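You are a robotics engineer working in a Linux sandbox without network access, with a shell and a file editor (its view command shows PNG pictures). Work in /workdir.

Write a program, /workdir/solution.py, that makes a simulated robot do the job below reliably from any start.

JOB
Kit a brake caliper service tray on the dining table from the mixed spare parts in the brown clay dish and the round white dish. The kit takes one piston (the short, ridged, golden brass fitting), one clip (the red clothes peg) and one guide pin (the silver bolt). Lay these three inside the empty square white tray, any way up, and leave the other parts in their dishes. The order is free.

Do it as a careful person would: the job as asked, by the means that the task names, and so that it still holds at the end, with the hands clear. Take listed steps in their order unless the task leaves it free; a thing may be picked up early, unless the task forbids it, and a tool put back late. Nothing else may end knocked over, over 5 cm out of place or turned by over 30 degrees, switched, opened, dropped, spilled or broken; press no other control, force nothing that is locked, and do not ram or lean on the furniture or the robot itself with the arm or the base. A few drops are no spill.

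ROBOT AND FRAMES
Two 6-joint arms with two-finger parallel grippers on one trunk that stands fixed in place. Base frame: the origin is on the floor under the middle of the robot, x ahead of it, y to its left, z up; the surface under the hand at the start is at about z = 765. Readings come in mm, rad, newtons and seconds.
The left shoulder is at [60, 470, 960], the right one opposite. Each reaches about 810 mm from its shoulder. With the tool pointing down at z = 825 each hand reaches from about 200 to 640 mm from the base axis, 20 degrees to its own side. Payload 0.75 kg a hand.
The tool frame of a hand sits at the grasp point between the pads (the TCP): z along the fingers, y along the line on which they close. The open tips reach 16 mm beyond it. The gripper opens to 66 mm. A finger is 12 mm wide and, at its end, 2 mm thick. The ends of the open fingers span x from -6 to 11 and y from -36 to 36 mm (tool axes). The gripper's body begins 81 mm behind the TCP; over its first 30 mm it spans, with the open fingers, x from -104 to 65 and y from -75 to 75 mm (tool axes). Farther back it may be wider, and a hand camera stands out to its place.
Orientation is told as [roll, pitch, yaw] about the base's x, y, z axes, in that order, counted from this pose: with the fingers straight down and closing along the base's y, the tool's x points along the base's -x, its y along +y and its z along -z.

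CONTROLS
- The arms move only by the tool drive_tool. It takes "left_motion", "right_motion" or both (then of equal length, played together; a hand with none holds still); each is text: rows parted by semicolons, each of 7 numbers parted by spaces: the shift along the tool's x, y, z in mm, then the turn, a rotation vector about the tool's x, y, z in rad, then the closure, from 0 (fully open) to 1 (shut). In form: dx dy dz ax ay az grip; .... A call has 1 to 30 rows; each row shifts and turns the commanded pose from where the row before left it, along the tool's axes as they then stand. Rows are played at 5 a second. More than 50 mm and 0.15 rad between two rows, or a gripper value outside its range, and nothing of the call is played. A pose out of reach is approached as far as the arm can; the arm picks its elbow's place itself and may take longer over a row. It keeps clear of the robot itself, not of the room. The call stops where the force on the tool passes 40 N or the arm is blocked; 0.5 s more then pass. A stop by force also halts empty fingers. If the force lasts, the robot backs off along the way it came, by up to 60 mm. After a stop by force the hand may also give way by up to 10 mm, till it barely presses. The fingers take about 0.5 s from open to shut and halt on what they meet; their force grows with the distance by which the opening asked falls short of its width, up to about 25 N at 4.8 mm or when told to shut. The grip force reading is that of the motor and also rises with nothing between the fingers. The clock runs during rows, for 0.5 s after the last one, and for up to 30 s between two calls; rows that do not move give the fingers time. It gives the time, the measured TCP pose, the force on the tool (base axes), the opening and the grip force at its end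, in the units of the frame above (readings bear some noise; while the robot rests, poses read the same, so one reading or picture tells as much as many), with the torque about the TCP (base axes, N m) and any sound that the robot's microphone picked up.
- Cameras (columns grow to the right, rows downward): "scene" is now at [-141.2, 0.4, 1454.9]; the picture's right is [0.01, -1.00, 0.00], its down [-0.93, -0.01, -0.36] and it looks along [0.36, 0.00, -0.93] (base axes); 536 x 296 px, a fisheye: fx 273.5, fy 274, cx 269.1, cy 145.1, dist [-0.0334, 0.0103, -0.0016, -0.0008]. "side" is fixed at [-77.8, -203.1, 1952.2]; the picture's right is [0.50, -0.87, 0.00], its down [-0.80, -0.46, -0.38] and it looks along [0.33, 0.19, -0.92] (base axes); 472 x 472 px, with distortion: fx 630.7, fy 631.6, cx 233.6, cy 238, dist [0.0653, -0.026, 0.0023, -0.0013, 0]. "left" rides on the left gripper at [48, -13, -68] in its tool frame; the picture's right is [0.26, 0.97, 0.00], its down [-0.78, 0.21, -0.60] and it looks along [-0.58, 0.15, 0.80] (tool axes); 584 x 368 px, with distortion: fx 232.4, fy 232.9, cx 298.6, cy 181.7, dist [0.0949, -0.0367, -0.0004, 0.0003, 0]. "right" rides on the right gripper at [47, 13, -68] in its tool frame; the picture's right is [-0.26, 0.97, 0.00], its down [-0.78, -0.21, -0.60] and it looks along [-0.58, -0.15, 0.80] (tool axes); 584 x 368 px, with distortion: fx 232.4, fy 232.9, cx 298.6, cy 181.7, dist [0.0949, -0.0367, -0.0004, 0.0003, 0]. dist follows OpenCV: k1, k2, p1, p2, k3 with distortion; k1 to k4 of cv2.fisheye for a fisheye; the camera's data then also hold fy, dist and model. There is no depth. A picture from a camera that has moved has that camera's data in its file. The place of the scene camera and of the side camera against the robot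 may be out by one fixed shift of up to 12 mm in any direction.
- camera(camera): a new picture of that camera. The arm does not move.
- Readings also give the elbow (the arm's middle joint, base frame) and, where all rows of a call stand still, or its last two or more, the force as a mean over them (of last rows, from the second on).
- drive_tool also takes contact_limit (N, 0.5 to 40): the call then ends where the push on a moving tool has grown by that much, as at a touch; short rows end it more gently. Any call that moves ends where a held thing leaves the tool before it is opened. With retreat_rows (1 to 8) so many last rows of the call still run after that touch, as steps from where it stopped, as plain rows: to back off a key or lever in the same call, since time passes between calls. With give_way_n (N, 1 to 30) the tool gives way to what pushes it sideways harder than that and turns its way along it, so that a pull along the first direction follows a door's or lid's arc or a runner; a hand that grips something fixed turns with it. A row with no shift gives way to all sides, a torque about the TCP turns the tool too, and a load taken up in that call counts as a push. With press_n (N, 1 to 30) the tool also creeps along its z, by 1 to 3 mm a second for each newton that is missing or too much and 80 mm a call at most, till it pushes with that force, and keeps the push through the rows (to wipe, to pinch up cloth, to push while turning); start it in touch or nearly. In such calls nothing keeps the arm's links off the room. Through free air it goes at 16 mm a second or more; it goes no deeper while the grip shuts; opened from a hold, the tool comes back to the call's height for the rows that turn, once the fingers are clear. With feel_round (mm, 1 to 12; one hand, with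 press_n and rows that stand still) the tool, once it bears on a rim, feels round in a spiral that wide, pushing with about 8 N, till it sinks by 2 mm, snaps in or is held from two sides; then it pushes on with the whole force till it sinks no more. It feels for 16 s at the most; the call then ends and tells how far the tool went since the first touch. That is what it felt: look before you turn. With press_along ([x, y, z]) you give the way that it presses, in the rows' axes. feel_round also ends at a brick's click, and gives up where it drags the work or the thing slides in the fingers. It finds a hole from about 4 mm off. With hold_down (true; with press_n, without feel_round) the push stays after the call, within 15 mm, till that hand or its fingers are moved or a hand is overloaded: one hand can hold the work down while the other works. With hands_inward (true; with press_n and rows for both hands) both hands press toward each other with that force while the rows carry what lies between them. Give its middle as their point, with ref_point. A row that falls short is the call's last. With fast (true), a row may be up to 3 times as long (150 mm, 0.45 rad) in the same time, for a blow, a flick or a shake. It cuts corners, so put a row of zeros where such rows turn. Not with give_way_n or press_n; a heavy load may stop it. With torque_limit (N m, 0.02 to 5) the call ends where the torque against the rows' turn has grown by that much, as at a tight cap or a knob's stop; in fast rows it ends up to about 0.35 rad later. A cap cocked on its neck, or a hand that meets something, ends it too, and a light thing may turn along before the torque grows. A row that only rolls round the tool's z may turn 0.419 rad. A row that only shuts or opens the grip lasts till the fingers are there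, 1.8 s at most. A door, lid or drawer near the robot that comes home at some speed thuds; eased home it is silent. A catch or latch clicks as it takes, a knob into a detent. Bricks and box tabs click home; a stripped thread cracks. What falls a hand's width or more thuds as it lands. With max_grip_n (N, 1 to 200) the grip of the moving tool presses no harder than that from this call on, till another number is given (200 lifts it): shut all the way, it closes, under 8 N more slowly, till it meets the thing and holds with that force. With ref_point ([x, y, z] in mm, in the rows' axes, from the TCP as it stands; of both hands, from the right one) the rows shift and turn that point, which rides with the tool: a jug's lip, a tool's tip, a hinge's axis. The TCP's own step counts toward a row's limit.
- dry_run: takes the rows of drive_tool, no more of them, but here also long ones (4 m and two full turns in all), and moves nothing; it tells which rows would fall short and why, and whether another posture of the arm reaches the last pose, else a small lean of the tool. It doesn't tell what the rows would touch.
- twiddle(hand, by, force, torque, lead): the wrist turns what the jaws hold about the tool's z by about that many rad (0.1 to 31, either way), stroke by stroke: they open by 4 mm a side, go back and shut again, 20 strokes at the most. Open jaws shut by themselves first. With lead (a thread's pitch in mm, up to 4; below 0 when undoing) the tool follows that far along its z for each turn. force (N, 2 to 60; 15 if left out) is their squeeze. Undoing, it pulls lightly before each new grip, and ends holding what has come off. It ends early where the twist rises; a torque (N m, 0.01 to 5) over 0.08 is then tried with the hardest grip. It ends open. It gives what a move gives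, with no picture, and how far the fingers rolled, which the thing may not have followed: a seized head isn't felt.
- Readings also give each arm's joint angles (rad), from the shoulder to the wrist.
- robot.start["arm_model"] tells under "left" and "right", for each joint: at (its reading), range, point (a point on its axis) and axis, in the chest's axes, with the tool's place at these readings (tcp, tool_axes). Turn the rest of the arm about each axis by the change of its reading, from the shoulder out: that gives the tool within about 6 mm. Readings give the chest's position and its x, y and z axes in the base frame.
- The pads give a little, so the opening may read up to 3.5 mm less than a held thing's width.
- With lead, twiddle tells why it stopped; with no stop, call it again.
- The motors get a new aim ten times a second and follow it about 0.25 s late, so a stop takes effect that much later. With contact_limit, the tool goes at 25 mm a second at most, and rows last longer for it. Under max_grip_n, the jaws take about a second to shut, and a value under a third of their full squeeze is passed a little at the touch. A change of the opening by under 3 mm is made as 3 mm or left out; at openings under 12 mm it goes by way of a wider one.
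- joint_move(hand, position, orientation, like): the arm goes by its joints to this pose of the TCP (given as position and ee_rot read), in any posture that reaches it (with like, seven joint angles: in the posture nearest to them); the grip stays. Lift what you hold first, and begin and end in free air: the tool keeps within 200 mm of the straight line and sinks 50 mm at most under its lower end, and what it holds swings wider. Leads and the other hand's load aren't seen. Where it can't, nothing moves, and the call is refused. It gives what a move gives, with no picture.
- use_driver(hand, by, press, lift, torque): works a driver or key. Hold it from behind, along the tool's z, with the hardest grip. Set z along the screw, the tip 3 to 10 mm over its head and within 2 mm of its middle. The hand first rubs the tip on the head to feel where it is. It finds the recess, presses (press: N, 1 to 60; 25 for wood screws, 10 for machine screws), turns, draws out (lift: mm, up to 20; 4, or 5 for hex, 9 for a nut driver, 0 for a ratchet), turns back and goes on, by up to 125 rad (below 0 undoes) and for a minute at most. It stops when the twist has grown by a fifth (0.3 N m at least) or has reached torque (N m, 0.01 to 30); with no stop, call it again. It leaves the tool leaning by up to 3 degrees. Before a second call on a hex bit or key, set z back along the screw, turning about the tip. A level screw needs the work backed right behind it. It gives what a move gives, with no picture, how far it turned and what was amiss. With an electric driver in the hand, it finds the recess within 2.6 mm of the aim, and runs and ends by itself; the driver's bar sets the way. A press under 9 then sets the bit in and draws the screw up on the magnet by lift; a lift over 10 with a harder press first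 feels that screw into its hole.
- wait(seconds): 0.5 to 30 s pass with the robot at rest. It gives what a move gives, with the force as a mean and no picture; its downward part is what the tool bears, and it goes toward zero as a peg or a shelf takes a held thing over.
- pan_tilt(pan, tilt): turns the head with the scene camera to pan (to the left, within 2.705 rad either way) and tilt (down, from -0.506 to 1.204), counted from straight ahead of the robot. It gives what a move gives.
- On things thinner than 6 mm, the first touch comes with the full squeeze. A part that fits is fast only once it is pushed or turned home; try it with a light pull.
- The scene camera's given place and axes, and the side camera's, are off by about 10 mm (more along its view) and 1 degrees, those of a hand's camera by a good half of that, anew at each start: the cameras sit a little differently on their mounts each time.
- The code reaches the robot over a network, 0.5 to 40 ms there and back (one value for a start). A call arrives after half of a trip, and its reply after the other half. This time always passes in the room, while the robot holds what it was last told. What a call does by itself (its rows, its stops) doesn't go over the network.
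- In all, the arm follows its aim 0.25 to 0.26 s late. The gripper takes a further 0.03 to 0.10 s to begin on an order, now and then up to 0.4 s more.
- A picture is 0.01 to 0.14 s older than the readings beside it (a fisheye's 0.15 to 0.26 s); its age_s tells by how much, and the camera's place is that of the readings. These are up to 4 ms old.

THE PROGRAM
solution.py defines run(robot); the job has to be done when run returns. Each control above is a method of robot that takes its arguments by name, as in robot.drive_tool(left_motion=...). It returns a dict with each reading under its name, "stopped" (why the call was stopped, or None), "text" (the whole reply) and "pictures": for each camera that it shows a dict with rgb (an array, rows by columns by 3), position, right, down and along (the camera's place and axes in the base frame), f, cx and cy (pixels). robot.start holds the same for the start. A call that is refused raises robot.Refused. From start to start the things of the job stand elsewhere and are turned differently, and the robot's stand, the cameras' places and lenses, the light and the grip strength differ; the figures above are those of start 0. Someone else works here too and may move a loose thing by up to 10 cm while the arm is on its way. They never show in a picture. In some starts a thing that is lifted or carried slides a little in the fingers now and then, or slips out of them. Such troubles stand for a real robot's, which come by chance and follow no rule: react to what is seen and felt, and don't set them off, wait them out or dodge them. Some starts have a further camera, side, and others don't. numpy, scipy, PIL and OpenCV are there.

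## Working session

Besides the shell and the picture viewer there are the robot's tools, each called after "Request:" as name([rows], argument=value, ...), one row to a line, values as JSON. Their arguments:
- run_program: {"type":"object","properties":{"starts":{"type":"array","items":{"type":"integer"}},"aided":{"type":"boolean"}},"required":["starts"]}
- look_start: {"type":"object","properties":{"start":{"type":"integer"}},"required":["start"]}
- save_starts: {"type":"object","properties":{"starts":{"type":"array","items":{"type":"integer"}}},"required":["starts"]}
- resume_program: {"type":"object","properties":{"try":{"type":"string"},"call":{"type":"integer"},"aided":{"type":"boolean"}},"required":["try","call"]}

Start 0 reads:
t: 0.0
left_position: [285.5, 54.8, 1084.6]
left_ee_rot: [0.016, 0.007, -0.002]
left_force: [0.4, 0.6, -1.0]
left_torque: [0.05, 0.03, 0.03]
left_grip_width: 66.0
left_gripper_force: 0.1
left_joint angles: [1.073, 0.463, 0.0, 0.831, 0.0, 1.866, 1.072]
left_elbow: [149.2, 304.9, 1202.1]
right_position: [368.3, -294.0, 982.3]
right_ee_rot: [-0.007, 0.007, 0.002]
right_force: [-0.5, 0.0, -0.3]
right_torque: [-0.02, -0.01, 0.0]
right_grip_width: 66.0
right_gripper_force: 0.1
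right_joint angles: [0.52, 0.024, 0.0, 1.803, -0.002, 1.325, 0.517]
right_elbow: [118.1, -437.1, 1258.2]
chest position: [-0.0, 0.0, 960.3]
chest axes: [[1.0, -0.0002, 0.0], [0.0002, 1.0, 0.0], [0.0, 0.0, 1.0]]
head pan, tilt: [0.007, 1.201]
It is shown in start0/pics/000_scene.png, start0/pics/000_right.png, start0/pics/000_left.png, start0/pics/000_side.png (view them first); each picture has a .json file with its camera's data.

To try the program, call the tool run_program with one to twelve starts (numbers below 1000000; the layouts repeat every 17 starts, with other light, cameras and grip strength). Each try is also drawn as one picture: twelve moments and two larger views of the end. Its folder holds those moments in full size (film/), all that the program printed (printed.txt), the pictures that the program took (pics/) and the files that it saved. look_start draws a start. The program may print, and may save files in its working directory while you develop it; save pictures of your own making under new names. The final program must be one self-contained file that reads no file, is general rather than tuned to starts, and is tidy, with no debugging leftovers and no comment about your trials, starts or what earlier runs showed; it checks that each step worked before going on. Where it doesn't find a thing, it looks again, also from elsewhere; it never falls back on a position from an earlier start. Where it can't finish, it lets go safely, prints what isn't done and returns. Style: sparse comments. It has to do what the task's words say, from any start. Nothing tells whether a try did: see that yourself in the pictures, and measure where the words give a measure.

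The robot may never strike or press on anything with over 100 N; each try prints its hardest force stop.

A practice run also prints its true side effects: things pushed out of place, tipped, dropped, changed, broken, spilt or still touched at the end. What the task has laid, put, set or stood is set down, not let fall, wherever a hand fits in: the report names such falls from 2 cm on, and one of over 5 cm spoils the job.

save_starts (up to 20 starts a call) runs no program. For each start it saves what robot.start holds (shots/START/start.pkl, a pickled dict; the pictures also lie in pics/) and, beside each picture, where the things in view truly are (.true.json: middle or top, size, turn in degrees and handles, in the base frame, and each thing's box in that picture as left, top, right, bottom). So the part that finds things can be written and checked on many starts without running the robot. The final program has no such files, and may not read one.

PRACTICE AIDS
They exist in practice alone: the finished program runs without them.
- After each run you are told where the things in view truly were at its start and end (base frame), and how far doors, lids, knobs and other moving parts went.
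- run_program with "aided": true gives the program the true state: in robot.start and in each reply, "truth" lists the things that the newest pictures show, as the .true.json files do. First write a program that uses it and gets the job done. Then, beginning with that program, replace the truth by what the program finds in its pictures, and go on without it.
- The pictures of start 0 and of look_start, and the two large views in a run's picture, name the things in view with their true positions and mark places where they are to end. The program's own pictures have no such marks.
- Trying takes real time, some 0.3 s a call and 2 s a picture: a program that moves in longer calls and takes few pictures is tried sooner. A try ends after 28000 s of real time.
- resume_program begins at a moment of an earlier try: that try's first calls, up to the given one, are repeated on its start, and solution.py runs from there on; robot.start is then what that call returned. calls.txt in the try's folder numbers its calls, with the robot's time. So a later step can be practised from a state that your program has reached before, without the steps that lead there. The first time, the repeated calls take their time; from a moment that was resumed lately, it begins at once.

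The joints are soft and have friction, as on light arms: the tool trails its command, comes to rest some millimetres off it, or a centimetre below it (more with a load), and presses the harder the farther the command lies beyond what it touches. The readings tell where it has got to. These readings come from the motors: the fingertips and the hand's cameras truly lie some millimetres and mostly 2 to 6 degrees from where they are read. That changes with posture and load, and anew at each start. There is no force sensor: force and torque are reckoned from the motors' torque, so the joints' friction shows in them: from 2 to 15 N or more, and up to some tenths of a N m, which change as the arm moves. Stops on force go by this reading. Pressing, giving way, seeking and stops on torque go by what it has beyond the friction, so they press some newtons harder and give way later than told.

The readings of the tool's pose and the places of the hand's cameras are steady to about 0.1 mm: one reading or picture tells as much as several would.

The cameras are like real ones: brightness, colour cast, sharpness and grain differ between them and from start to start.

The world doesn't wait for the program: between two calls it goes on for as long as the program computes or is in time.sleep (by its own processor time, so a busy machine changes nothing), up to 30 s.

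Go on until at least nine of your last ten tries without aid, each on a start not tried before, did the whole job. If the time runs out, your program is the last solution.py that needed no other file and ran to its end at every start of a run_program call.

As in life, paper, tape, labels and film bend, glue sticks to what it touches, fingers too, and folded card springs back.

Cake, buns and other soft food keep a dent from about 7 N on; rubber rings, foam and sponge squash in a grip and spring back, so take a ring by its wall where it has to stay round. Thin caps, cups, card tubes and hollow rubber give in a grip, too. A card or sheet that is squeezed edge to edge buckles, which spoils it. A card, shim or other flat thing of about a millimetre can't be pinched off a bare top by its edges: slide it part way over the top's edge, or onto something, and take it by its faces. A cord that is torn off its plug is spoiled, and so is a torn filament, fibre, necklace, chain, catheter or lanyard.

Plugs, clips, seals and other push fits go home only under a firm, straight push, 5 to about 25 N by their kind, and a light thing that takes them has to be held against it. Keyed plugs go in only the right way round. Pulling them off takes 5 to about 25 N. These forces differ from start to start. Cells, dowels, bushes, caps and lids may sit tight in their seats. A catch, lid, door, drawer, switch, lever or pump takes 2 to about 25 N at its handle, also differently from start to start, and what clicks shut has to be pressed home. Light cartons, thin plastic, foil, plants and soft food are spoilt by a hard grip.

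```bash
cd /workdir && ls -laR . | head -50 && cat start0/pics/*.json && nproc && free -g && python3 -c "import cv2, numpy, scipy; print(cv2.__version__, numpy.__version__, scipy.__version__)"; pip list 2>/dev/null
```

```text
.:
total 16
drwxr-xr-x  4 agent agent 4096 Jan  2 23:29 .
drwxr-xr-x 22 root  root  4096 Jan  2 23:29 ..
drwxr-xr-x  2 agent agent 4096 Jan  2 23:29 pics
drwxr-xr-x  3 agent agent 4096 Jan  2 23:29 start0

./pics:
total 8
drwxr-xr-x 2 agent agent 4096 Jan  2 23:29 .
drwxr-xr-x 4 agent agent 4096 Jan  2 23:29 ..

./start0:
total 12
drwxr-xr-x 3 agent agent 4096 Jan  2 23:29 .
drwxr-xr-x 4 agent agent 4096 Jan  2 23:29 ..
drwxr-xr-x 2 agent agent 4096 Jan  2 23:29 pics

./start0/pics:
total 1268
drwxr-xr-x 2 agent agent   4096 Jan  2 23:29 .
drwxr-xr-x 3 agent agent   4096 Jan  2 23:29 ..
-rw-r--r-- 1 agent agent    274 Jan  1  1970 000_left.json
-rw-r--r-- 1 agent agent 333886 Jan  1  1970 000_left.png
-rw-r--r-- 1 agent agent    277 Jan  1  1970 000_right.json
-rw-r--r-- 1 agent agent 327519 Jan  1  1970 000_right.png
-rw-r--r-- 1 agent agent    267 Jan  1  1970 000_scene.json
-rw-r--r-- 1 agent agent 263287 Jan  1  1970 000_scene.png
-rw-r--r-- 1 agent agent    275 Jan  1  1970 000_side.json
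-rw-r--r-- 1 agent agent 341860 Jan  1  1970 000_side.png
{"position": [237.8, 41.7, 1152.3], "right": [-0.2547, 0.9669, 0.0175], "down": [0.7792, 0.1944, 0.5959], "along": [0.5727, 0.1654, -0.8029], "f": 232.4, "cx": 298.6, "cy": 181.7, "fy": 232.9, "dist": [0.0949, -0.0367, -0.0004, 0.0003, 0], "model": "radial", "age_s": 0.026}{"position": [321.6, -280.9, 1051.2], "right": [0.253, 0.9674, -0.0059], "down": [0.7801, -0.2004, 0.5927], "along": [0.5722, -0.1545, -0.8054], "f": 232.4, "cx": 298.6, "cy": 181.7, "fy": 232.9, "dist": [0.0949, -0.0367, -0.0004, 0.0003, 0], "model": "radial", "age_s": 0.022}{"position": [-141.2, 0.4, 1454.9], "right": [0.0064, -1.0, 0.0], "down": [-0.932, -0.006, -0.3624], "along": [0.3624, 0.0023, -0.932], "f": 273.5, "cx": 269.1, "cy": 145.1, "fy": 274.0, "dist": [-0.0334, 0.0103, -0.0016, -0.0008], "model": "fisheye", "age_s": 0.241}{"position": [-77.8, -203.1, 1952.2], "right": [0.5006, -0.8657, 0.0], "down": [-0.8002, -0.4627, -0.3817], "along": [0.3304, 0.1911, -0.9243], "f": 630.7, "cx": 233.6, "cy": 238.0, "fy": 631.6, "dist": [0.0653, -0.026, 0.0023, -0.0013, 0], "model": "radial", "age_s": 0.033}2
               total        used        free      shared  buff/cache   available
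Mem:               3           0           3           0           0           3
Swap:              0           0           0
4.12.0 2.3.5 1.16.1
```

View /workdir/start0/pics/000_scene.png

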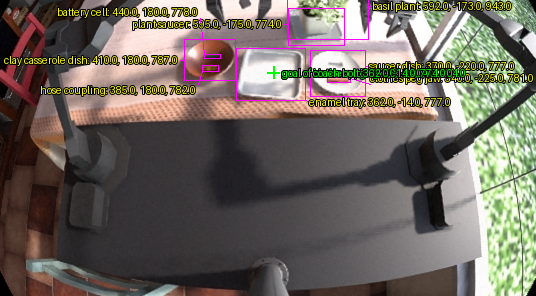

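View /workdir/start0/pics/000_right.png

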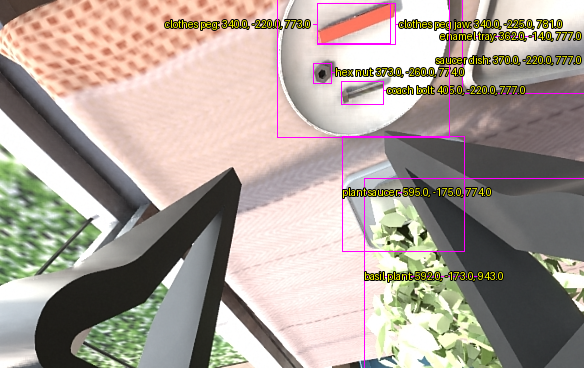

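View /workdir/start0/pics/000_left.png

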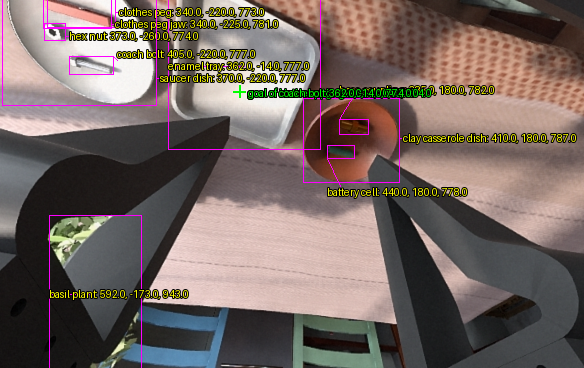

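View /workdir/start0/pics/000_side.png

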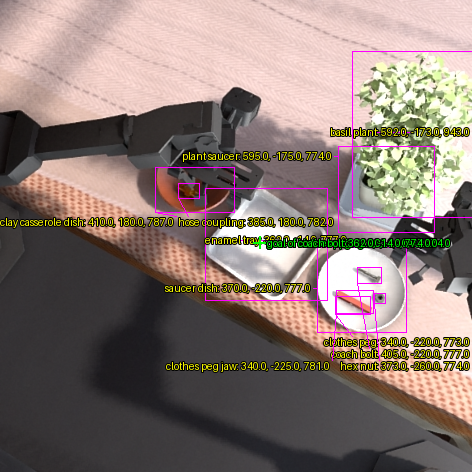

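Request:
save_starts(starts=[0,1,2,3,4,5,6,7,8,9,10,11,12,13,14,15,16])

```text
shots/0: start.pkl, pics/000_scene.true.json, pics/000_right.true.json, pics/000_left.true.json, pics/000_side.true.json
shots/1: start.pkl, pics/000_scene.true.json, pics/000_right.true.json, pics/000_left.true.json, pics/000_side.true.json
shots/2: start.pkl, pics/000_scene.true.json, pics/000_right.true.json, pics/000_left.true.json, pics/000_side.true.json
shots/3: start.pkl, pics/000_scene.true.json, pics/000_right.true.json, pics/000_left.true.json, pics/000_side.true.json
shots/4: start.pkl, pics/000_scene.true.json, pics/000_right.true.json, pics/000_left.true.json, pics/000_side.true.json
shots/5: start.pkl, pics/000_scene.true.json, pics/000_right.true.json, pics/000_left.true.json, pics/000_side.true.json
shots/6: start.pkl, pics/000_scene.true.json, pics/000_right.true.json, pics/000_left.true.json, pics/000_side.true.json
shots/7: start.pkl, pics/000_scene.true.json, pics/000_right.true.json, pics/000_left.true.json, pics/000_side.true.json
shots/8: start.pkl, pics/000_scene.true.json, pics/000_right.true.json, pics/000_left.true.json, pics/000_side.true.json
shots/9: start.pkl, pics/000_scene.true.json, pics/000_right.true.json, pics/000_left.true.json, pics/000_side.true.json
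shots/10: start.pkl, pics/000_scene.true.json, pics/000_right.true.json, pics/000_left.true.json, pics/000_side.true.json
shots/11: start.pkl, pics/000_scene.true.json, pics/000_right.true.json, pics/000_left.true.json, pics/000_side.true.json
shots/12: start.pkl, pics/000_scene.true.json, pics/000_right.true.json, pics/000_left.true.json, pics/000_side.true.json
shots/13: start.pkl, pics/000_scene.true.json, pics/000_right.true.json, pics/000_left.true.json, pics/000_side.true.json
shots/14: start.pkl, pics/000_scene.true.json, pics/000_right.true.json, pics/000_left.true.json, pics/000_side.true.json
shots/15: start.pkl, pics/000_scene.true.json, pics/000_right.true.json, pics/000_left.true.json, pics/000_side.true.json
shots/16: start.pkl, pics/000_scene.true.json, pics/000_right.true.json, pics/000_left.true.json, pics/000_side.true.json
```

```bash
cd /workdir && ls shots/0 shots/0/pics && cat shots/0/pics/000_scene.true.json && echo && cat shots/0/pics/000_right.true.json && python3 -c "
import pickle
s=pickle.load(open('shots/0/start.pkl','rb'))
for k,v in s.items():
    if k=='pictures':
        for c,p in v.items(): print(c,{a:(b if a!='rgb' else (b.shape,b.dtype)) for a,b in p.items()})
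    else: print(k,repr(v))
"; python3 -c "import sklearn" ; python3 -c "import torch"; python3 -c "import skimage"; python3 -c "import matplotlib"; python3 -c "import numba"; which gcc g++ cc clang; python3 --version; lscpu | head -30
```

```text
shots/0:
pics
start.pkl

shots/0/pics:
000_left.json
000_left.png
000_left.true.json
000_right.json
000_right.png
000_right.true.json
000_scene.json
000_scene.png
000_scene.true.json
000_side.json
000_side.png
000_side.true.json
{"time_s": 0.0, "things": [{"name": "hose coupling", "centre": [385.0, 180.0, 782.0], "size": [48.0, 22.0, 22.0], "yaw": -90.0, "tilt": 0, "foot_top_z": [771.0, 793.0], "box": [202, 65, 218, 71]}, {"name": "enamel tray", "centre": [362.0, -14.0, 777.0], "size": [180.0, 180.0, 20.0], "yaw": -7.0, "tilt": 1, "foot_top_z": [766.0, 788.0], "box": [236, 48, 305, 100]}, {"name": "clothes peg", "centre": [340.0, -220.0, 773.0], "size": [72.0, 11.0, 6.0], "yaw": -90.0, "tilt": 0, "foot_top_z": [770.0, 776.0]}, {"name": "coach bolt", "centre": [405.0, -220.0, 777.0], "size": [46.0, 14.0, 14.0], "yaw": -90.0, "tilt": 0, "foot_top_z": [770.0, 784.0]}, {"name": "hex nut", "centre": [373.0, -260.0, 774.0], "size": [18.0, 18.0, 8.0], "yaw": -90.0, "tilt": 0, "foot_top_z": [770.0, 778.0]}, {"name": "clothes peg jaw", "centre": [340.0, -225.0, 781.0], "moves": "turns", "axis": [-1.0, 0.0, 0.0], "pivot": [340.0, -217.0, 777.0], "now": -0.0, "shut_open": [0.0, 11.0], "box": [327, 77, 350, 82]}, {"name": "saucer dish", "centre": [370.0, -220.0, 777.0], "size": [170.0, 170.0, 22.0], "yaw": -90.0, "tilt": 0, "foot_top_z": [766.0, 787.0], "box": [310, 50, 365, 96]}, {"name": "basil plant", "centre": [592.0, -173.0, 943.0], "size": [207.0, 204.0, 346.0], "yaw": -82.0, "tilt": 0, "foot_top_z": [770.0, 1116.0], "box": [287, -67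, 368, 39]}, {"name": "plant saucer", "centre": [595.0, -175.0, 774.0], "size": [170.0, 170.0, 16.0], "yaw": -82.0, "tilt": 0, "foot_top_z": [766.0, 782.0], "box": [288, 8, 344, 45]}, {"name": "clay casserole dish", "centre": [410.0, 180.0, 787.0], "size": [160.0, 160.0, 43.0], "yaw": -90.0, "tilt": 0, "foot_top_z": [766.0, 809.0], "box": [184, 39, 235, 80]}, {"name": "battery cell", "centre": [440.0, 180.0, 778.0], "size": [50.0, 14.0, 14.0], "yaw": -90.0, "tilt": 0, "foot_top_z": [771.0, 785.0], "box": [204, 54, 220, 58]}]}
{"time_s": 0.0, "things": [{"name": "hose coupling", "centre": [385.0, 180.0, 782.0], "size": [48.0, 22.0, 22.0], "yaw": -90.0, "tilt": 0, "foot_top_z": [771.0, 793.0]}, {"name": "enamel tray", "centre": [362.0, -14.0, 777.0], "size": [180.0, 180.0, 20.0], "yaw": -7.0, "tilt": 1, "foot_top_z": [766.0, 788.0], "box": [462, -15, 605, 93]}, {"name": "clothes peg", "centre": [340.0, -220.0, 773.0], "size": [72.0, 11.0, 6.0], "yaw": -90.0, "tilt": 0, "foot_top_z": [770.0, 776.0], "box": [317, 3, 390, 43]}, {"name": "coach bolt", "centre": [405.0, -220.0, 777.0], "size": [46.0, 14.0, 14.0], "yaw": -90.0, "tilt": 0, "foot_top_z": [770.0, 784.0], "box": [341, 81, 383, 104]}, {"name": "hex nut", "centre": [373.0, -260.0, 774.0], "size": [18.0, 18.0, 8.0], "yaw": -90.0, "tilt": 0, "foot_top_z": [770.0, 778.0], "box": [313, 63, 331, 83]}, {"name": "clothes peg jaw", "centre": [340.0, -225.0, 781.0], "moves": "turns", "axis": [-1.0, 0.0, 0.0], "pivot": [340.0, -217.0, 777.0], "now": -0.0, "shut_open": [0.0, 11.0], "box": [317, 3, 395, 44]}, {"name": "saucer dish", "centre": [370.0, -220.0, 777.0], "size": [170.0, 170.0, 22.0], "yaw": -90.0, "tilt": 0, "foot_top_z": [766.0, 787.0], "box": [277, -14, 449, 137]}, {"name": "basil plant", "centre": [592.0, -173.0, 943.0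], "size": [207.0, 204.0, 346.0], "yaw": -82.0, "tilt": 0, "foot_top_z": [770.0, 1116.0], "box": [364, 178, 605, 375]}, {"name": "plant saucer", "centre": [595.0, -175.0, 774.0], "size": [170.0, 170.0, 16.0], "yaw": -82.0, "tilt": 0, "foot_top_z": [766.0, 782.0], "box": [342, 136, 464, 251]}, {"name": "clay casserole dish", "centre": [410.0, 180.0, 787.0], "size": [160.0, 160.0, 43.0], "yaw": -90.0, "tilt": 0, "foot_top_z": [766.0, 809.0]}, {"name": "battery cell", "centre": [440.0, 180.0, 778.0], "size": [50.0, 14.0, 14.0], "yaw": -90.0, "tilt": 0, "foot_top_z": [771.0, 785.0]}]}stopped None
text 't: 0.0\nleft_position: [285.5, 54.8, 1084.6]\nleft_ee_rot: [0.016, 0.007, -0.002]\nleft_force: [0.4, 0.6, -1.0]\nleft_torque: [0.05, 0.03, 0.03]\nleft_grip_width: 66.0\nleft_gripper_force: 0.1\nleft_joint angles: [1.073, 0.463, 0.0, 0.831, 0.0, 1.866, 1.072]\nleft_elbow: [149.2, 304.9, 1202.1]\nright_position: [368.3, -294.0, 982.3]\nright_ee_rot: [-0.007, 0.007, 0.002]\nright_force: [-0.5, 0.0, -0.3]\nright_torque: [-0.02, -0.01, 0.0]\nright_grip_width: 66.0\nright_gripper_force: 0.1\nright_joint angles: [0.52, 0.024, 0.0, 1.803, -0.002, 1.325, 0.517]\nright_elbow: [118.1, -437.1, 1258.2]\nchest position: [-0.0, 0.0, 960.3]\nchest axes: [[1.0, -0.0002, 0.0], [0.0002, 1.0, 0.0], [0.0, 0.0, 1.0]]\nhead pan, tilt: [0.007, 1.201]'
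t 0.0
left_position [285.5, 54.8, 1084.6]
left_ee_rot [0.016, 0.007, -0.002]
left_force [0.4, 0.6, -1.0]
left_torque [0.05, 0.03, 0.03]
left_grip_width 66.0
left_gripper_force 0.1
left_joint angles [1.073, 0.463, 0.0, 0.831, 0.0, 1.866, 1.072]
left_elbow [149.2, 304.9, 1202.1]
right_position [368.3, -294.0, 982.3]
right_ee_rot [-0.007, 0.007, 0.002]
right_force [-0.5, 0.0, -0.3]
right_torque [-0.02, -0.01, 0.0]
right_grip_width 66.0
right_gripper_force 0.1
right_joint angles [0.52, 0.024, 0.0, 1.803, -0.002, 1.325, 0.517]
right_elbow [118.1, -437.1, 1258.2]
chest position [-0.0, 0.0, 960.3]
chest axes [[1.0, -0.0002, 0.0], [0.0002, 1.0, 0.0], [0.0, 0.0, 1.0]]
head pan, tilt [0.007, 1.201]
scene {'position': array([-1.4120e+02,  4.0000e-01,  1.4549e+03]), 'right': array([ 0.0064, -1.    ,  0.    ]), 'down': array([-0.932 , -0.006 , -0.3624]), 'along': array([ 0.3624,  0.0023, -0.932 ]), 'f': 273.5, 'cx': 269.1, 'cy': 145.1, 'fy': 274.0, 'dist': array([-0.0334,  0.0103, -0.0016, -0.0008]), 'model': 'fisheye', 'age_s': 0.241, 'rgb': ((296, 536, 3), dtype('uint8'))}
right {'position': array([ 321.6, -280.9, 1051.2]), 'right': array([ 0.253 ,  0.9674, -0.0059]), 'down': array([ 0.7801, -0.2004,  0.5927]), 'along': array([ 0.5722, -0.1545, -0.8054]), 'f': 232.4, 'cx': 298.6, 'cy': 181.7, 'fy': 232.9, 'dist': array([ 0.0949, -0.0367, -0.0004,  0.0003,  0.    ]), 'model': 'radial', 'age_s': 0.022, 'rgb': ((368, 584, 3), dtype('uint8'))}
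left {'position': array([ 237.8,   41.7, 1152.3]), 'right': array([-0.2547,  0.9669,  0.0175]), 'down': array([0.7792, 0.1944, 0.5959]), 'along': array([ 0.5727,  0.1654, -0.8029]), 'f': 232.4, 'cx': 298.6, 'cy': 181.7, 'fy': 232.9, 'dist': array([ 0.0949, -0.0367, -0.0004,  0.0003,  0.    ]), 'model': 'radial', 'age_s': 0.026, 'rgb': ((368, 584, 3), dtype('uint8'))}
side {'position': array([ -77.8, -203.1, 1952.2]), 'right': array([ 0.5006, -0.8657,  0.    ]), 'down': array([-0.8002, -0.4627, -0.3817]), 'along': array([ 0.3304,  0.1911, -0.9243]), 'f': 630.7, 'cx': 233.6, 'cy': 238.0, 'fy': 631.6, 'dist': array([ 0.0653, -0.026 ,  0.0023, -0.0013,  0.    ]), 'model': 'radial', 'age_s': 0.033, 'rgb': ((472, 472, 3), dtype('uint8'))}
arm_model {'left': {'at': [1.07373, 0.46304, 0.0, 0.8299, -0.00052, 1.86593, 1.07146], 'range': [[-3.05433, 3.05433], [-1.81514, 1.22173], [0.0, 0.0], [0.03491, 3.10669], [-3.05433, 3.05433], [-1.8326, 2.19911], [-3.05433, 3.05433]], 'point': [[60.0, 470.0, -48.0], [60.0, 470.0, 0.0], [60.0, 470.0, 0.0], [149.3, 305.4, 241.8], [241.0, 136.3, 296.7], [286.8, 51.8, 324.1], [286.0, 53.4, 219.3]], 'axis': [[0.0, 0.0, -1.0], [0.879, 0.4768, 0.0], [0.0, 0.0, 0.0], [0.879, 0.4768, 0.0], [-0.4585, 0.8453, -0.2742], [0.879, 0.4769, 0.0004], [0.0079, -0.0154, 0.9999]], 'slides': [False, False, False, False, False, False, False], 'tcp': [285.3, 54.9, 124.4], 'tool_axes': [[-1.0, 0.0014, 0.0071], [0.0016, 0.9999, 0.0154], [-0.0071, 0.0154, -0.9999]]}, 'right': {'at': [0.51976, 0.02461, 0.0, 1.80293, -0.0014, 1.32436, 0.51679], 'range': [[-3.05433, 3.05433], [-1.81514, 1.22173], [0.0, 0.0], [0.03491, 3.10669], [-3.05433, 3.05433], [-1.8326, 2.19911], [-3.05433, 3.05433]], 'point': [[60.0, -470.0, -48.1], [60.0, -470.0, 0.0], [60.0, -470.0, 0.0], [118.1, -436.8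, 298.4], [286.0, -340.7, 247.6], [369.9, -292.6, 222.2], [369.1, -293.3, 117.5]], 'axis': [[0.0, 0.0, 1.0], [-0.4966, 0.868, 0.0], [0.0, 0.0, 0.0], [-0.4966, 0.868, 0.0], [0.8395, 0.4804, -0.254], [-0.4969, 0.8678, -0.0013], [-0.0083, -0.0063, -0.9999]], 'slides': [False, False, False, False, False, False, False], 'tcp': [368.4, -293.9, 22.5], 'tool_axes': [[-1.0, -0.0025, 0.0075], [-0.0025, 1.0, -0.0062], [-0.0075, -0.0063, -1.0]]}}
Python 3.13.15Traceback (most recent call last):
  File "<string>", line 1, in <module>
    import sklearn
ModuleNotFoundError: No module named 'sklearn'
Traceback (most recent call last):
  File "<string>", line 1, in <module>
    import torch
ModuleNotFoundError: No module named 'torch'
Traceback (most recent call last):
  File "<string>", line 1, in <module>
    import skimage
ModuleNotFoundError: No module named 'skimage'
Traceback (most recent call last):
  File "<string>", line 1, in <module>
    import matplotlib
ModuleNotFoundError: No module named 'matplotlib'
Traceback (most recent call last):
  File "<string>", line 1, in <module>
    import numba
ModuleNotFoundError: No module named 'numba'
which: no gcc in (/usr/local/sbin:/usr/local/bin:/usr/sbin:/usr/bin:/sbin:/bin)
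which: no g++ in (/usr/local/sbin:/usr/local/bin:/usr/sbin:/usr/bin:/sbin:/bin)
which: no cc in (/usr/local/sbin:/usr/local/bin:/usr/sbin:/usr/bin:/sbin:/bin)
which: no clang in (/usr/local/sbin:/usr/local/bin:/usr/sbin:/usr/bin:/sbin:/bin)
bash: lscpu: command not found
```

```bash
cd /workdir && mkdir -p dev && cat > dev/summ.py <<'EOF'
import pickle, json, glob, sys, os
import numpy as np
for s in map(int, sys.argv[1:]):
    st=pickle.load(open(f'shots/{s}/start.pkl','rb'))
    T={}
    for f in glob.glob(f'shots/{s}/pics/*.true.json'):
        for t in json.load(open(f))['things']: T[t['name']]=t
    print('==',s, list(st['pictures']), 'L',st['left_position'],st['left_ee_rot'],'R',st['right_position'],st['right_ee_rot'],st['head pan, tilt'],st['chest position'])
    print('   ',{c:(p['rgb'].shape[:2],p['f'],p.get('model')) for c,p in st['pictures'].items()})
    for n,t in sorted(T.items()):
        print('   ',n,t['centre'],t.get('size'),t.get('yaw'),t.get('tilt'),t.get('foot_top_z'))
EOF
python3 dev/summ.py 1 2 3 4 5 6 7 8 9 10 11 12 13 14 15 16 | sed 's/\.0//g'
```

```text
== 1 ['scene', 'right', 'left', 'side'] L [386.8, 159.2, 958.4] [009, 009, 0] R [313.8, -165.2, 1076.3] [-011, 005, 0] [-0.328, 154] [0.1, 0.1, 960]
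    {'scene': ((296, 536), 273.5, 'fisheye'), 'right': ((368, 584), 232.4, 'radial'), 'left': ((368, 584), 232.4, 'radial'), 'side': ((472, 472), 561.6, 'radial')}
    battery cell [602, 250, 778] [50, 14, 14] -90 0 [771, 785]
    clay casserole dish [572, 250, 787] [160, 160, 43] -90 0 [766, 809]
    clothes peg [502, -150, 773] [72, 11, 6] -90 0 [770, 776]
    clothes peg jaw [502, -155, 781] None None None None
    coach bolt [567, -150, 777] [46, 14, 14] -90 0 [770, 784]
    enamel tray [530, 62, 776] [180, 180, 20] 92 0 [766, 786]
    hex nut [535, -190, 774] [18, 18, 8] -90 0 [770, 778]
    hose coupling [547, 250, 782] [48, 22, 22] -90 0 [771, 793]
    saucer dish [532, -150, 777] [170, 170, 22] -90 0 [766, 787]
    woven tablecloth [703, 277, 717] None None None None
== 2 ['scene', 'right', 'left', 'side'] L [315.2, 162.1, 1069.3] [012, 009, -002] R [283, -63.9, 1044.2] [-012, 007, 0] [0.37, 0.929] [-0, -0.1, 959.9]
    {'scene': ((296, 536), 273.5, 'fisheye'), 'right': ((368, 584), 232.4, 'radial'), 'left': ((368, 584), 232.4, 'radial'), 'side': ((472, 472), 519, 'radial')}
    basil plant [592, -66, 943] [207, 204, 346] -82 0 [770, 1116]
    battery cell [440, 286, 778] [50, 14, 14] -90 0 [771, 785]
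    clay casserole dish [410, 286, 787] [160, 160, 43] -90 0 [766, 809]
    clothes peg [340, -114, 773] [72, 11, 6] -90 0 [770, 776]
    clothes peg jaw [340, -119, 781] None None None None
    coach bolt [405, -114, 777] [46, 14, 14] -90 0 [770, 784]
    enamel tray [363, 90, 776] [180, 180, 20] -174 0 [766, 786]
    hex nut [373, -154, 774] [18, 18, 8] -90 0 [770, 778]
    hose coupling [385, 286, 782] [48, 22, 22] -90 0 [771, 793]
    plant saucer [595, -68, 774] [170, 170, 16] -82 0 [766, 782]
    saucer dish [370, -114, 777] [170, 170, 22] -90 0 [766, 787]
== 3 ['scene', 'right', 'left', 'side'] L [327.3, 136.9, 1028.3] [009, 005, 0] R [386.9, -156.4, 981.3] [-009, 011, 001] [-066, 0.925] [0, -0.2, 960.1]
    {'scene': ((296, 536), 273.5, 'fisheye'), 'right': ((368, 584), 232.4, 'radial'), 'left': ((368, 584), 232.4, 'radial'), 'side': ((472, 472), 630.7, 'radial')}
    basil plant [641, -103, 943] [207, 204, 346] -82 0 [770, 1116]
    battery cell [489, 250, 778] [50, 14, 14] -90 0 [771, 785]
    clay casserole dish [459, 250, 787] [160, 160, 43] -90 0 [766, 809]
    clothes peg [389, -150, 773] [72, 11, 6] -90 0 [770, 776]
    clothes peg jaw [389, -155, 781] None None None None
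    coach bolt [454, -150, 777] [46, 14, 14] -90 0 [770, 784]
    enamel tray [419, 50, 776] [180, 180, 20] -90 0 [766, 786]
    hex nut [422, -190, 774] [18, 18, 8] -90 0 [770, 778]
    hose coupling [434, 250, 782] [48, 22, 22] -90 0 [771, 793]
    plant saucer [644, -105, 774] [170, 170, 16] -82 0 [766, 782]
    saucer dish [419, -150, 777] [170, 170, 22] -90 0 [766, 788]
== 4 ['scene', 'right', 'left', 'side'] L [338.6, 245.7, 1057.1] [007, 006, -001] R [349.5, -53.4, 1002.9] [-01, 009, 004] [0.311, 0.618] [0, -0.1, 960]
    {'scene': ((296, 536), 273.5, 'fisheye'), 'right': ((368, 584), 232.4, 'radial'), 'left': ((368, 584), 232.4, 'radial'), 'side': ((472, 472), 576.9, 'radial')}
    basil plant [592, -5, 943] [207, 204, 346] -82 0 [770, 1116]
    battery cell [440, 347, 778] [50, 14, 14] -90 0 [771, 785]
    clay casserole dish [410, 347, 787] [160, 160, 43] -90 0 [766, 809]
    clothes peg [340, -53, 773] [72, 11, 6] -90 0 [770, 776]
    clothes peg jaw [340, -58, 781] None None None None
    coach bolt [405, -53, 777] [46, 14, 14] -90 0 [770, 784]
    enamel tray [370, 147, 776] [180, 180, 20] -90 0 [766, 786]
    hex nut [373, -93, 774] [18, 18, 8] -90 0 [770, 778]
    hose coupling [385, 347, 782] [48, 22, 22] -90 0 [771, 793]
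    plant saucer [595, -7, 774] [170, 170, 16] -82 0 [766, 782]
    saucer dish [370, -53, 777] [170, 170, 22] -90 0 [766, 787]
== 5 ['scene', 'right', 'left', 'side'] L [419.2, 363.3, 984.2] [005, 012, -002] R [289.1, -22.8, 1048.8] [-014, 007, 0] [0.785, 0.672] [0.1, 0.1, 959.9]
    {'scene': ((296, 536), 273.5, 'fisheye'), 'right': ((368, 584), 232.4, 'radial'), 'left': ((368, 584), 232.4, 'radial'), 'side': ((472, 472), 456.1, 'radial')}
    basil plant [592, 27, 943] [207, 204, 346] -82 0 [770, 1116]
    battery cell [440, 380, 778] [50, 14, 14] -90 0 [771, 785]
    clay casserole dish [410, 380, 787] [160, 160, 43] -90 0 [766, 809]
    clothes peg [340, -20, 773] [72, 11, 6] -90 0 [770, 776]
    clothes peg jaw [340, -25, 781] None None None None
    coach bolt [405, -20, 777] [46, 14, 14] -90 0 [770, 784]
    enamel tray [370, 180, 776] [180, 180, 20] -90 0 [766, 786]
    hex nut [373, -60, 774] [18, 18, 8] -90 0 [770, 778]
    hose coupling [385, 380, 782] [48, 22, 22] -90 0 [771, 793]
    plant saucer [595, 25, 774] [170, 170, 16] -82 0 [766, 782]
    saucer dish [370, -20, 777] [170, 170, 22] -90 0 [766, 788]
    woven tablecloth [703, 277, 717] None None None None
== 6 ['scene', 'right', 'left', 'side'] L [461.4, 288.1, 985.9] [005, 014, -002] R [342, -91.7, 1038.5] [-01, 009, 0] [-0.356, 1.201] [0.1, -0.2, 959.9]
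    {'scene': ((296, 536), 273.5, 'fisheye'), 'right': ((368, 584), 232.4, 'radial'), 'left': ((368, 584), 232.4, 'radial'), 'side': ((472, 472), 500.8, 'radial')}
    basil plant [592, -70, 943] [207, 204, 346] -82 0 [770, 1116]
    battery cell [440, 283, 778] [50, 14, 14] -90 0 [771, 785]
    clay casserole dish [410, 283, 787] [160, 160, 43] -90 0 [766, 809]
    clothes peg [340, -117, 773] [72, 11, 6] -90 0 [770, 776]
    clothes peg jaw [340, -122, 781] None None None None
    coach bolt [405, -117, 777] [46, 14, 14] -90 0 [770, 784]
    enamel tray [370, 83, 776] [180, 180, 20] -90 0 [766, 786]
    hex nut [373, -157, 774] [18, 18, 8] -90 0 [770, 778]
    hose coupling [385, 283, 782] [48, 22, 22] -90 0 [771, 793]
    plant saucer [595, -72, 774] [170, 170, 16] -82 0 [766, 782]
    saucer dish [370, -117, 777] [170, 170, 22] -90 0 [766, 788]
    woven tablecloth [703, 277, 717] None None None None
== 7 ['scene', 'right', 'left', 'side'] L [351.9, 38.5, 983.9] [014, 009, 0] R [338.9, -245.3, 1076.6] [-007, 009, 0] [0.358, 1.201] [-0.1, -0.1, 959.9]
    {'scene': ((296, 536), 273.5, 'fisheye'), 'right': ((368, 584), 232.4, 'radial'), 'left': ((368, 584), 232.4, 'radial'), 'side': ((472, 472), 435.7, 'radial')}
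    basil plant [592, -226, 943] [207, 204, 346] -82 0 [770, 1116]
    battery cell [440, 127, 778] [50, 14, 14] -90 0 [771, 785]
    clay casserole dish [410, 127, 787] [160, 160, 43] -90 0 [766, 809]
    clothes peg [340, -273, 773] [72, 11, 6] -90 0 [770, 776]
    clothes peg jaw [340, -278, 781] None None None None
    coach bolt [405, -273, 777] [46, 14, 14] -90 0 [770, 784]
    enamel tray [370, -73, 776] [180, 180, 20] -90 0 [766, 786]
    hex nut [373, -313, 774] [18, 18, 8] -90 0 [770, 778]
    hose coupling [385, 127, 782] [48, 22, 22] -90 0 [771, 793]
    plant saucer [595, -228, 774] [170, 170, 16] -82 0 [766, 782]
    saucer dish [370, -273, 777] [170, 170, 22] -90 0 [766, 787]
== 8 ['scene', 'right', 'left', 'side'] L [432.9, 415.9, 985] [0, 01, 0] R [352.4, -31.7, 957.2] [-012, 007, 0] [0.307, 0.784] [0.3, 0.1, 960]
    {'scene': ((296, 536), 273.5, 'fisheye'), 'right': ((368, 584), 232.4, 'radial'), 'left': ((368, 584), 232.4, 'radial'), 'side': ((472, 472), 477.8, 'radial')}
    basil plant [592, 37, 943] [207, 204, 346] -82 0 [770, 1116]
    battery cell [440, 389, 778] [50, 14, 14] -90 0 [771, 785]
    clay casserole dish [410, 389, 787] [160, 160, 43] -90 0 [766, 809]
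    clothes peg [340, -11, 773] [72, 11, 6] -90 0 [770, 776]
    clothes peg jaw [340, -16, 781] None None None None
    coach bolt [405, -11, 777] [46, 14, 14] -90 0 [770, 784]
    enamel tray [370, 189, 776] [180, 180, 20] -90 0 [766, 786]
    hex nut [373, -51, 774] [18, 18, 8] -90 0 [770, 778]
    hose coupling [385, 389, 782] [48, 22, 22] -90 0 [771, 793]
    plant saucer [595, 35, 774] [170, 170, 16] -82 0 [766, 782]
    saucer dish [370, -11, 777] [170, 170, 22] -90 0 [766, 788]
    woven tablecloth [703, 277, 717] None None None None
== 9 ['scene', 'right', 'left', 'side'] L [328, 133.5, 988.5] [012, 007, -002] R [323.1, -145.1, 1041.6] [-01, 007, 0] [0.171, 1.201] [-0, 0, 960]
    {'scene': ((296, 536), 273.5, 'fisheye'), 'right': ((368, 584), 232.4, 'radial'), 'left': ((368, 584), 232.4, 'radial'), 'side': ((472, 472), 562.9, 'radial')}
    basil plant [592, -141, 943] [207, 204, 346] -82 0 [770, 1116]
    battery cell [440, 212, 778] [50, 14, 14] -90 0 [771, 785]
    clay casserole dish [410, 212, 787] [160, 160, 43] -90 0 [766, 809]
    clothes peg [340, -188, 773] [72, 11, 6] -90 0 [770, 776]
    clothes peg jaw [340, -193, 781] None None None None
    coach bolt [405, -188, 777] [46, 14, 14] -90 0 [770, 784]
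    enamel tray [370, 12, 776] [180, 180, 20] -90 0 [766, 786]
    hex nut [373, -228, 774] [18, 18, 8] -90 0 [770, 778]
    hose coupling [385, 212, 782] [48, 22, 22] -90 0 [771, 793]
    plant saucer [595, -143, 774] [170, 170, 16] -82 0 [766, 782]
    saucer dish [370, -188, 777] [170, 170, 22] -90 0 [766, 787]
== 10 ['scene', 'right', 'left', 'side'] L [319.8, 152.9, 1053.6] [012, 009, 0] R [395, -135.3, 957.2] [-012, 012, 002] [0.117, 0.478] [0, -0.1, 959.9]
    {'scene': ((296, 536), 273.5, 'fisheye'), 'right': ((368, 584), 232.4, 'radial'), 'left': ((368, 584), 232.4, 'radial'), 'side': ((472, 472), 495, 'radial')}
    basil plant [707, -103, 943] [207, 204, 346] -82 0 [770, 1116]
    battery cell [556, 250, 778] [50, 14, 14] -90 0 [771, 785]
    clay casserole dish [526, 250, 787] [160, 160, 43] -90 0 [766, 809]
    clothes peg [456, -150, 773] [72, 11, 6] -90 0 [770, 776]
    clothes peg jaw [456, -155, 781] None None None None
    coach bolt [521, -150, 777] [46, 14, 14] -90 0 [770, 784]
    enamel tray [486, 50, 776] [180, 180, 20] -90 0 [766, 786]
    hex nut [489, -190, 774] [18, 18, 8] -90 0 [770, 778]
    hose coupling [501, 250, 782] [48, 22, 22] -90 0 [771, 793]
    plant saucer [710, -105, 774] [170, 170, 16] -82 0 [766, 782]
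    saucer dish [486, -150, 777] [170, 170, 22] -90 0 [766, 787]
== 11 ['scene', 'right', 'left', 'side'] L [352.1, 34.8, 956] [016, 009, 0] R [432.7, -400.8, 1050.9] [-005, 011, 0] [0.131, 1.152] [0, -0.1, 960]
    {'scene': ((296, 536), 273.5, 'fisheye'), 'right': ((368, 584), 232.4, 'radial'), 'left': ((368, 584), 232.4, 'radial'), 'side': ((472, 472), 415.1, 'radial')}
    basil plant [592, -261, 943] [207, 204, 346] -82 0 [770, 1116]
    battery cell [440, 92, 778] [50, 14, 14] -90 0 [771, 785]
    clay casserole dish [410, 92, 787] [160, 160, 43] -90 0 [766, 809]
    clothes peg [340, -308, 773] [72, 11, 6] -90 0 [770, 776]
    clothes peg jaw [340, -313, 781] None None None None
    coach bolt [405, -308, 777] [46, 14, 14] -90 0 [770, 784]
    enamel tray [370, -108, 776] [180, 180, 20] -90 0 [766, 786]
    hex nut [373, -348, 774] [18, 18, 8] -90 0 [770, 778]
    hose coupling [385, 92, 782] [48, 22, 22] -90 0 [771, 793]
    plant saucer [595, -263, 774] [170, 170, 16] -82 0 [766, 782]
    saucer dish [370, -308, 777] [170, 170, 22] -90 0 [766, 787]
== 12 ['scene', 'right', 'left', 'side'] L [337.6, 107.4, 1039.7] [012, 008, 0] R [395.1, -263, 996.8] [-007, 011, 002] [-019, 0.864] [0.1, -0, 960]
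    {'scene': ((296, 536), 273.5, 'fisheye'), 'right': ((368, 584), 232.4, 'radial'), 'left': ((368, 584), 232.4, 'radial'), 'side': ((472, 472), 630.7, 'radial')}
    basil plant [592, -148, 943] [207, 204, 346] -82 0 [770, 1116]
    battery cell [440, 204, 778] [50, 14, 14] -90 0 [771, 785]
    clay casserole dish [410, 204, 787] [160, 160, 43] -90 0 [766, 809]
    clothes peg jaw [340, -201, 781] None None None None
    coach bolt [405, -196, 777] [46, 14, 14] -90 0 [770, 784]
    enamel tray [370, 4, 776] [180, 180, 20] -90 0 [766, 786]
    hex nut [373, -236, 774] [18, 18, 8] -90 0 [770, 778]
    hose coupling [385, 204, 782] [48, 22, 22] -90 0 [771, 793]
    plant saucer [595, -150, 774] [170, 170, 16] -82 0 [766, 782]
    saucer dish [370, -196, 777] [170, 170, 22] -90 0 [766, 787]
== 13 ['scene', 'right', 'left', 'side'] L [352.6, 25.2, 956] [016, 01, -002] R [374.1, -279.9, 1040.2] [-005, 012, 0] [0.257, 0.972] [0.2, -0, 960]
    {'scene': ((296, 536), 273.5, 'fisheye'), 'right': ((368, 584), 232.4, 'radial'), 'left': ((368, 584), 232.4, 'radial'), 'side': ((472, 472), 630.7, 'radial')}
    basil plant [592, -206, 943] [207, 204, 346] -82 0 [770, 1116]
    battery cell [440, 146, 778] [50, 14, 14] -90 0 [771, 785]
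    clay casserole dish [410, 146, 787] [160, 160, 43] -90 0 [766, 809]
    clothes peg [340, -254, 773] [72, 11, 6] -90 0 [770, 776]
    clothes peg jaw [340, -259, 781] None None None None
    coach bolt [405, -254, 777] [46, 14, 14] -90 0 [770, 784]
    enamel tray [370, -54, 776] [180, 180, 20] -90 0 [766, 786]
    hex nut [373, -294, 774] [18, 18, 8] -90 0 [770, 778]
    hose coupling [385, 146, 782] [48, 22, 22] -90 0 [771, 793]
    plant saucer [595, -208, 774] [170, 170, 16] -82 0 [766, 782]
    saucer dish [370, -254, 777] [170, 170, 22] -90 0 [766, 787]
== 14 ['scene', 'right', 'left', 'side'] L [347.3, 232.8, 988.2] [009, 009, -002] R [348.7, -60.3, 1016.3] [-012, 007, 002] [0.649, 0.829] [-0, -0.1, 960.1]
    {'scene': ((296, 536), 273.5, 'fisheye'), 'right': ((368, 584), 232.4, 'radial'), 'left': ((368, 584), 232.4, 'radial'), 'side': ((472, 472), 630.7, 'radial')}
    basil plant [592, -7, 943] [207, 204, 346] -82 0 [770, 1116]
    battery cell [440, 346, 778] [50, 14, 14] -90 0 [771, 785]
    clay casserole dish [410, 346, 787] [160, 160, 43] -90 0 [766, 809]
    clothes peg [340, -54, 773] [72, 11, 6] -90 0 [770, 776]
    clothes peg jaw [340, -59, 781] None None None None
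    coach bolt [405, -54, 777] [46, 14, 14] -90 0 [770, 784]
    enamel tray [370, 146, 776] [180, 180, 20] -90 0 [766, 786]
    hex nut [373, -94, 774] [18, 18, 8] -90 0 [770, 778]
    hose coupling [385, 346, 782] [48, 22, 22] -90 0 [771, 793]
    plant saucer [595, -9, 774] [170, 170, 16] -82 0 [766, 782]
    saucer dish [370, -54, 777] [170, 170, 22] -90 0 [766, 788]
== 15 ['scene', 'right', 'left', 'side'] L [351.2, 41.9, 1015.3] [014, 01, -002] R [436.9, -310.5, 992.9] [-002, 012, 0] [066, 0.967] [-0.1, 0, 960.1]
    {'scene': ((296, 536), 273.5, 'fisheye'), 'right': ((368, 584), 232.4, 'radial'), 'left': ((368, 584), 232.4, 'radial'), 'side': ((472, 472), 630.7, 'radial')}
    basil plant [592, -176, 943] [207, 204, 346] -82 0 [770, 1116]
    battery cell [440, 177, 778] [50, 14, 14] -90 0 [771, 785]
    clay casserole dish [410, 177, 787] [160, 160, 43] -90 0 [766, 809]
    clothes peg [340, -223, 773] [72, 11, 6] -90 0 [770, 776]
    clothes peg jaw [340, -228, 781] None None None None
    coach bolt [405, -223, 777] [46, 14, 14] -90 0 [770, 784]
    enamel tray [370, -23, 776] [180, 180, 20] -90 0 [766, 786]
    hex nut [373, -263, 774] [18, 18, 8] -90 0 [770, 778]
    hose coupling [385, 177, 782] [48, 22, 22] -90 0 [771, 793]
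    plant saucer [595, -178, 774] [170, 170, 16] -82 0 [766, 782]
    saucer dish [370, -223, 777] [170, 170, 22] -90 0 [766, 787]
== 16 ['scene', 'right', 'left', 'side'] L [334.6, 115.5, 995.2] [012, 009, -002] R [366.7, -200.2, 995.9] [-007, 007, 0] [0.59, 0.824] [0.1, -0, 960]
    {'scene': ((296, 536), 273.5, 'fisheye'), 'right': ((368, 584), 232.4, 'radial'), 'left': ((368, 584), 232.4, 'radial'), 'side': ((472, 472), 498.4, 'radial')}
    basil plant [690, -103, 943] [207, 204, 346] -82 0 [770, 1116]
    battery cell [538, 250, 778] [50, 14, 14] -90 0 [771, 785]
    clay casserole dish [508, 250, 787] [160, 160, 43] -90 0 [766, 809]
    clothes peg [438, -150, 773] [72, 11, 6] -90 0 [770, 776]
    clothes peg jaw [438, -155, 781] None None None None
    coach bolt [503, -150, 777] [46, 14, 14] -90 0 [770, 784]
    enamel tray [468, 50, 776] [180, 180, 20] -90 0 [766, 786]
    hex nut [471, -190, 774] [18, 18, 8] -90 0 [770, 778]
    hose coupling [483, 250, 782] [48, 22, 22] -90 0 [771, 793]
    plant saucer [693, -105, 774] [170, 170, 16] -82 0 [766, 782]
    saucer dish [468, -150, 777] [170, 170, 22] -90 0 [766, 787]
```

```bash
cd /workdir && cat > dev/mont.py <<'EOF'
import cv2, sys, numpy as np
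def mont(files, cols, w, out, labels=None):
    ims=[cv2.imread(f) if isinstance(f,str) else f for f in files]
    ims=[cv2.resize(i,(w,int(i.shape[0]*w/i.shape[1])),interpolation=cv2.INTER_AREA if w<i.shape[1] else cv2.INTER_CUBIC) for i in ims]
    h=max(i.shape[0] for i in ims)
    rows=(len(ims)+cols-1)//cols
    M=np.zeros((rows*h,cols*w,3),np.uint8)
    for k,i in enumerate(ims):
        r,c=divmod(k,cols)
        if labels is not None:
            cv2.putText(i,str(labels[k]),(3,14),0,0.5,(0,0,0),3);cv2.putText(i,str(labels[k]),(3,14),0,0.5,(0,255,255),1)
        M[r*h:r*h+i.shape[0],c*w:(c+1)*w]=i
    cv2.imwrite(out,M)
if __name__=='__main__':
    out,cols,w=sys.argv[1:4]
    fs=sys.argv[4:]
    mont(fs,int(cols),int(w),out,[f.replace('pics/','').replace('.png','')[-24:] for f in fs])
EOF
python3 dev/mont.py dev/m.png 3 600 $(for s in 0 1 2 3 4 5 6 7 8; do echo shots/$s/pics/000_scene.png; done); python3 dev/mont.py dev/m2.png 3 600 $(for s in 9 10 11 12 13 14 15 16; do echo shots/$s/pics/000_scene.png; done)
```

```text
(no output)
```

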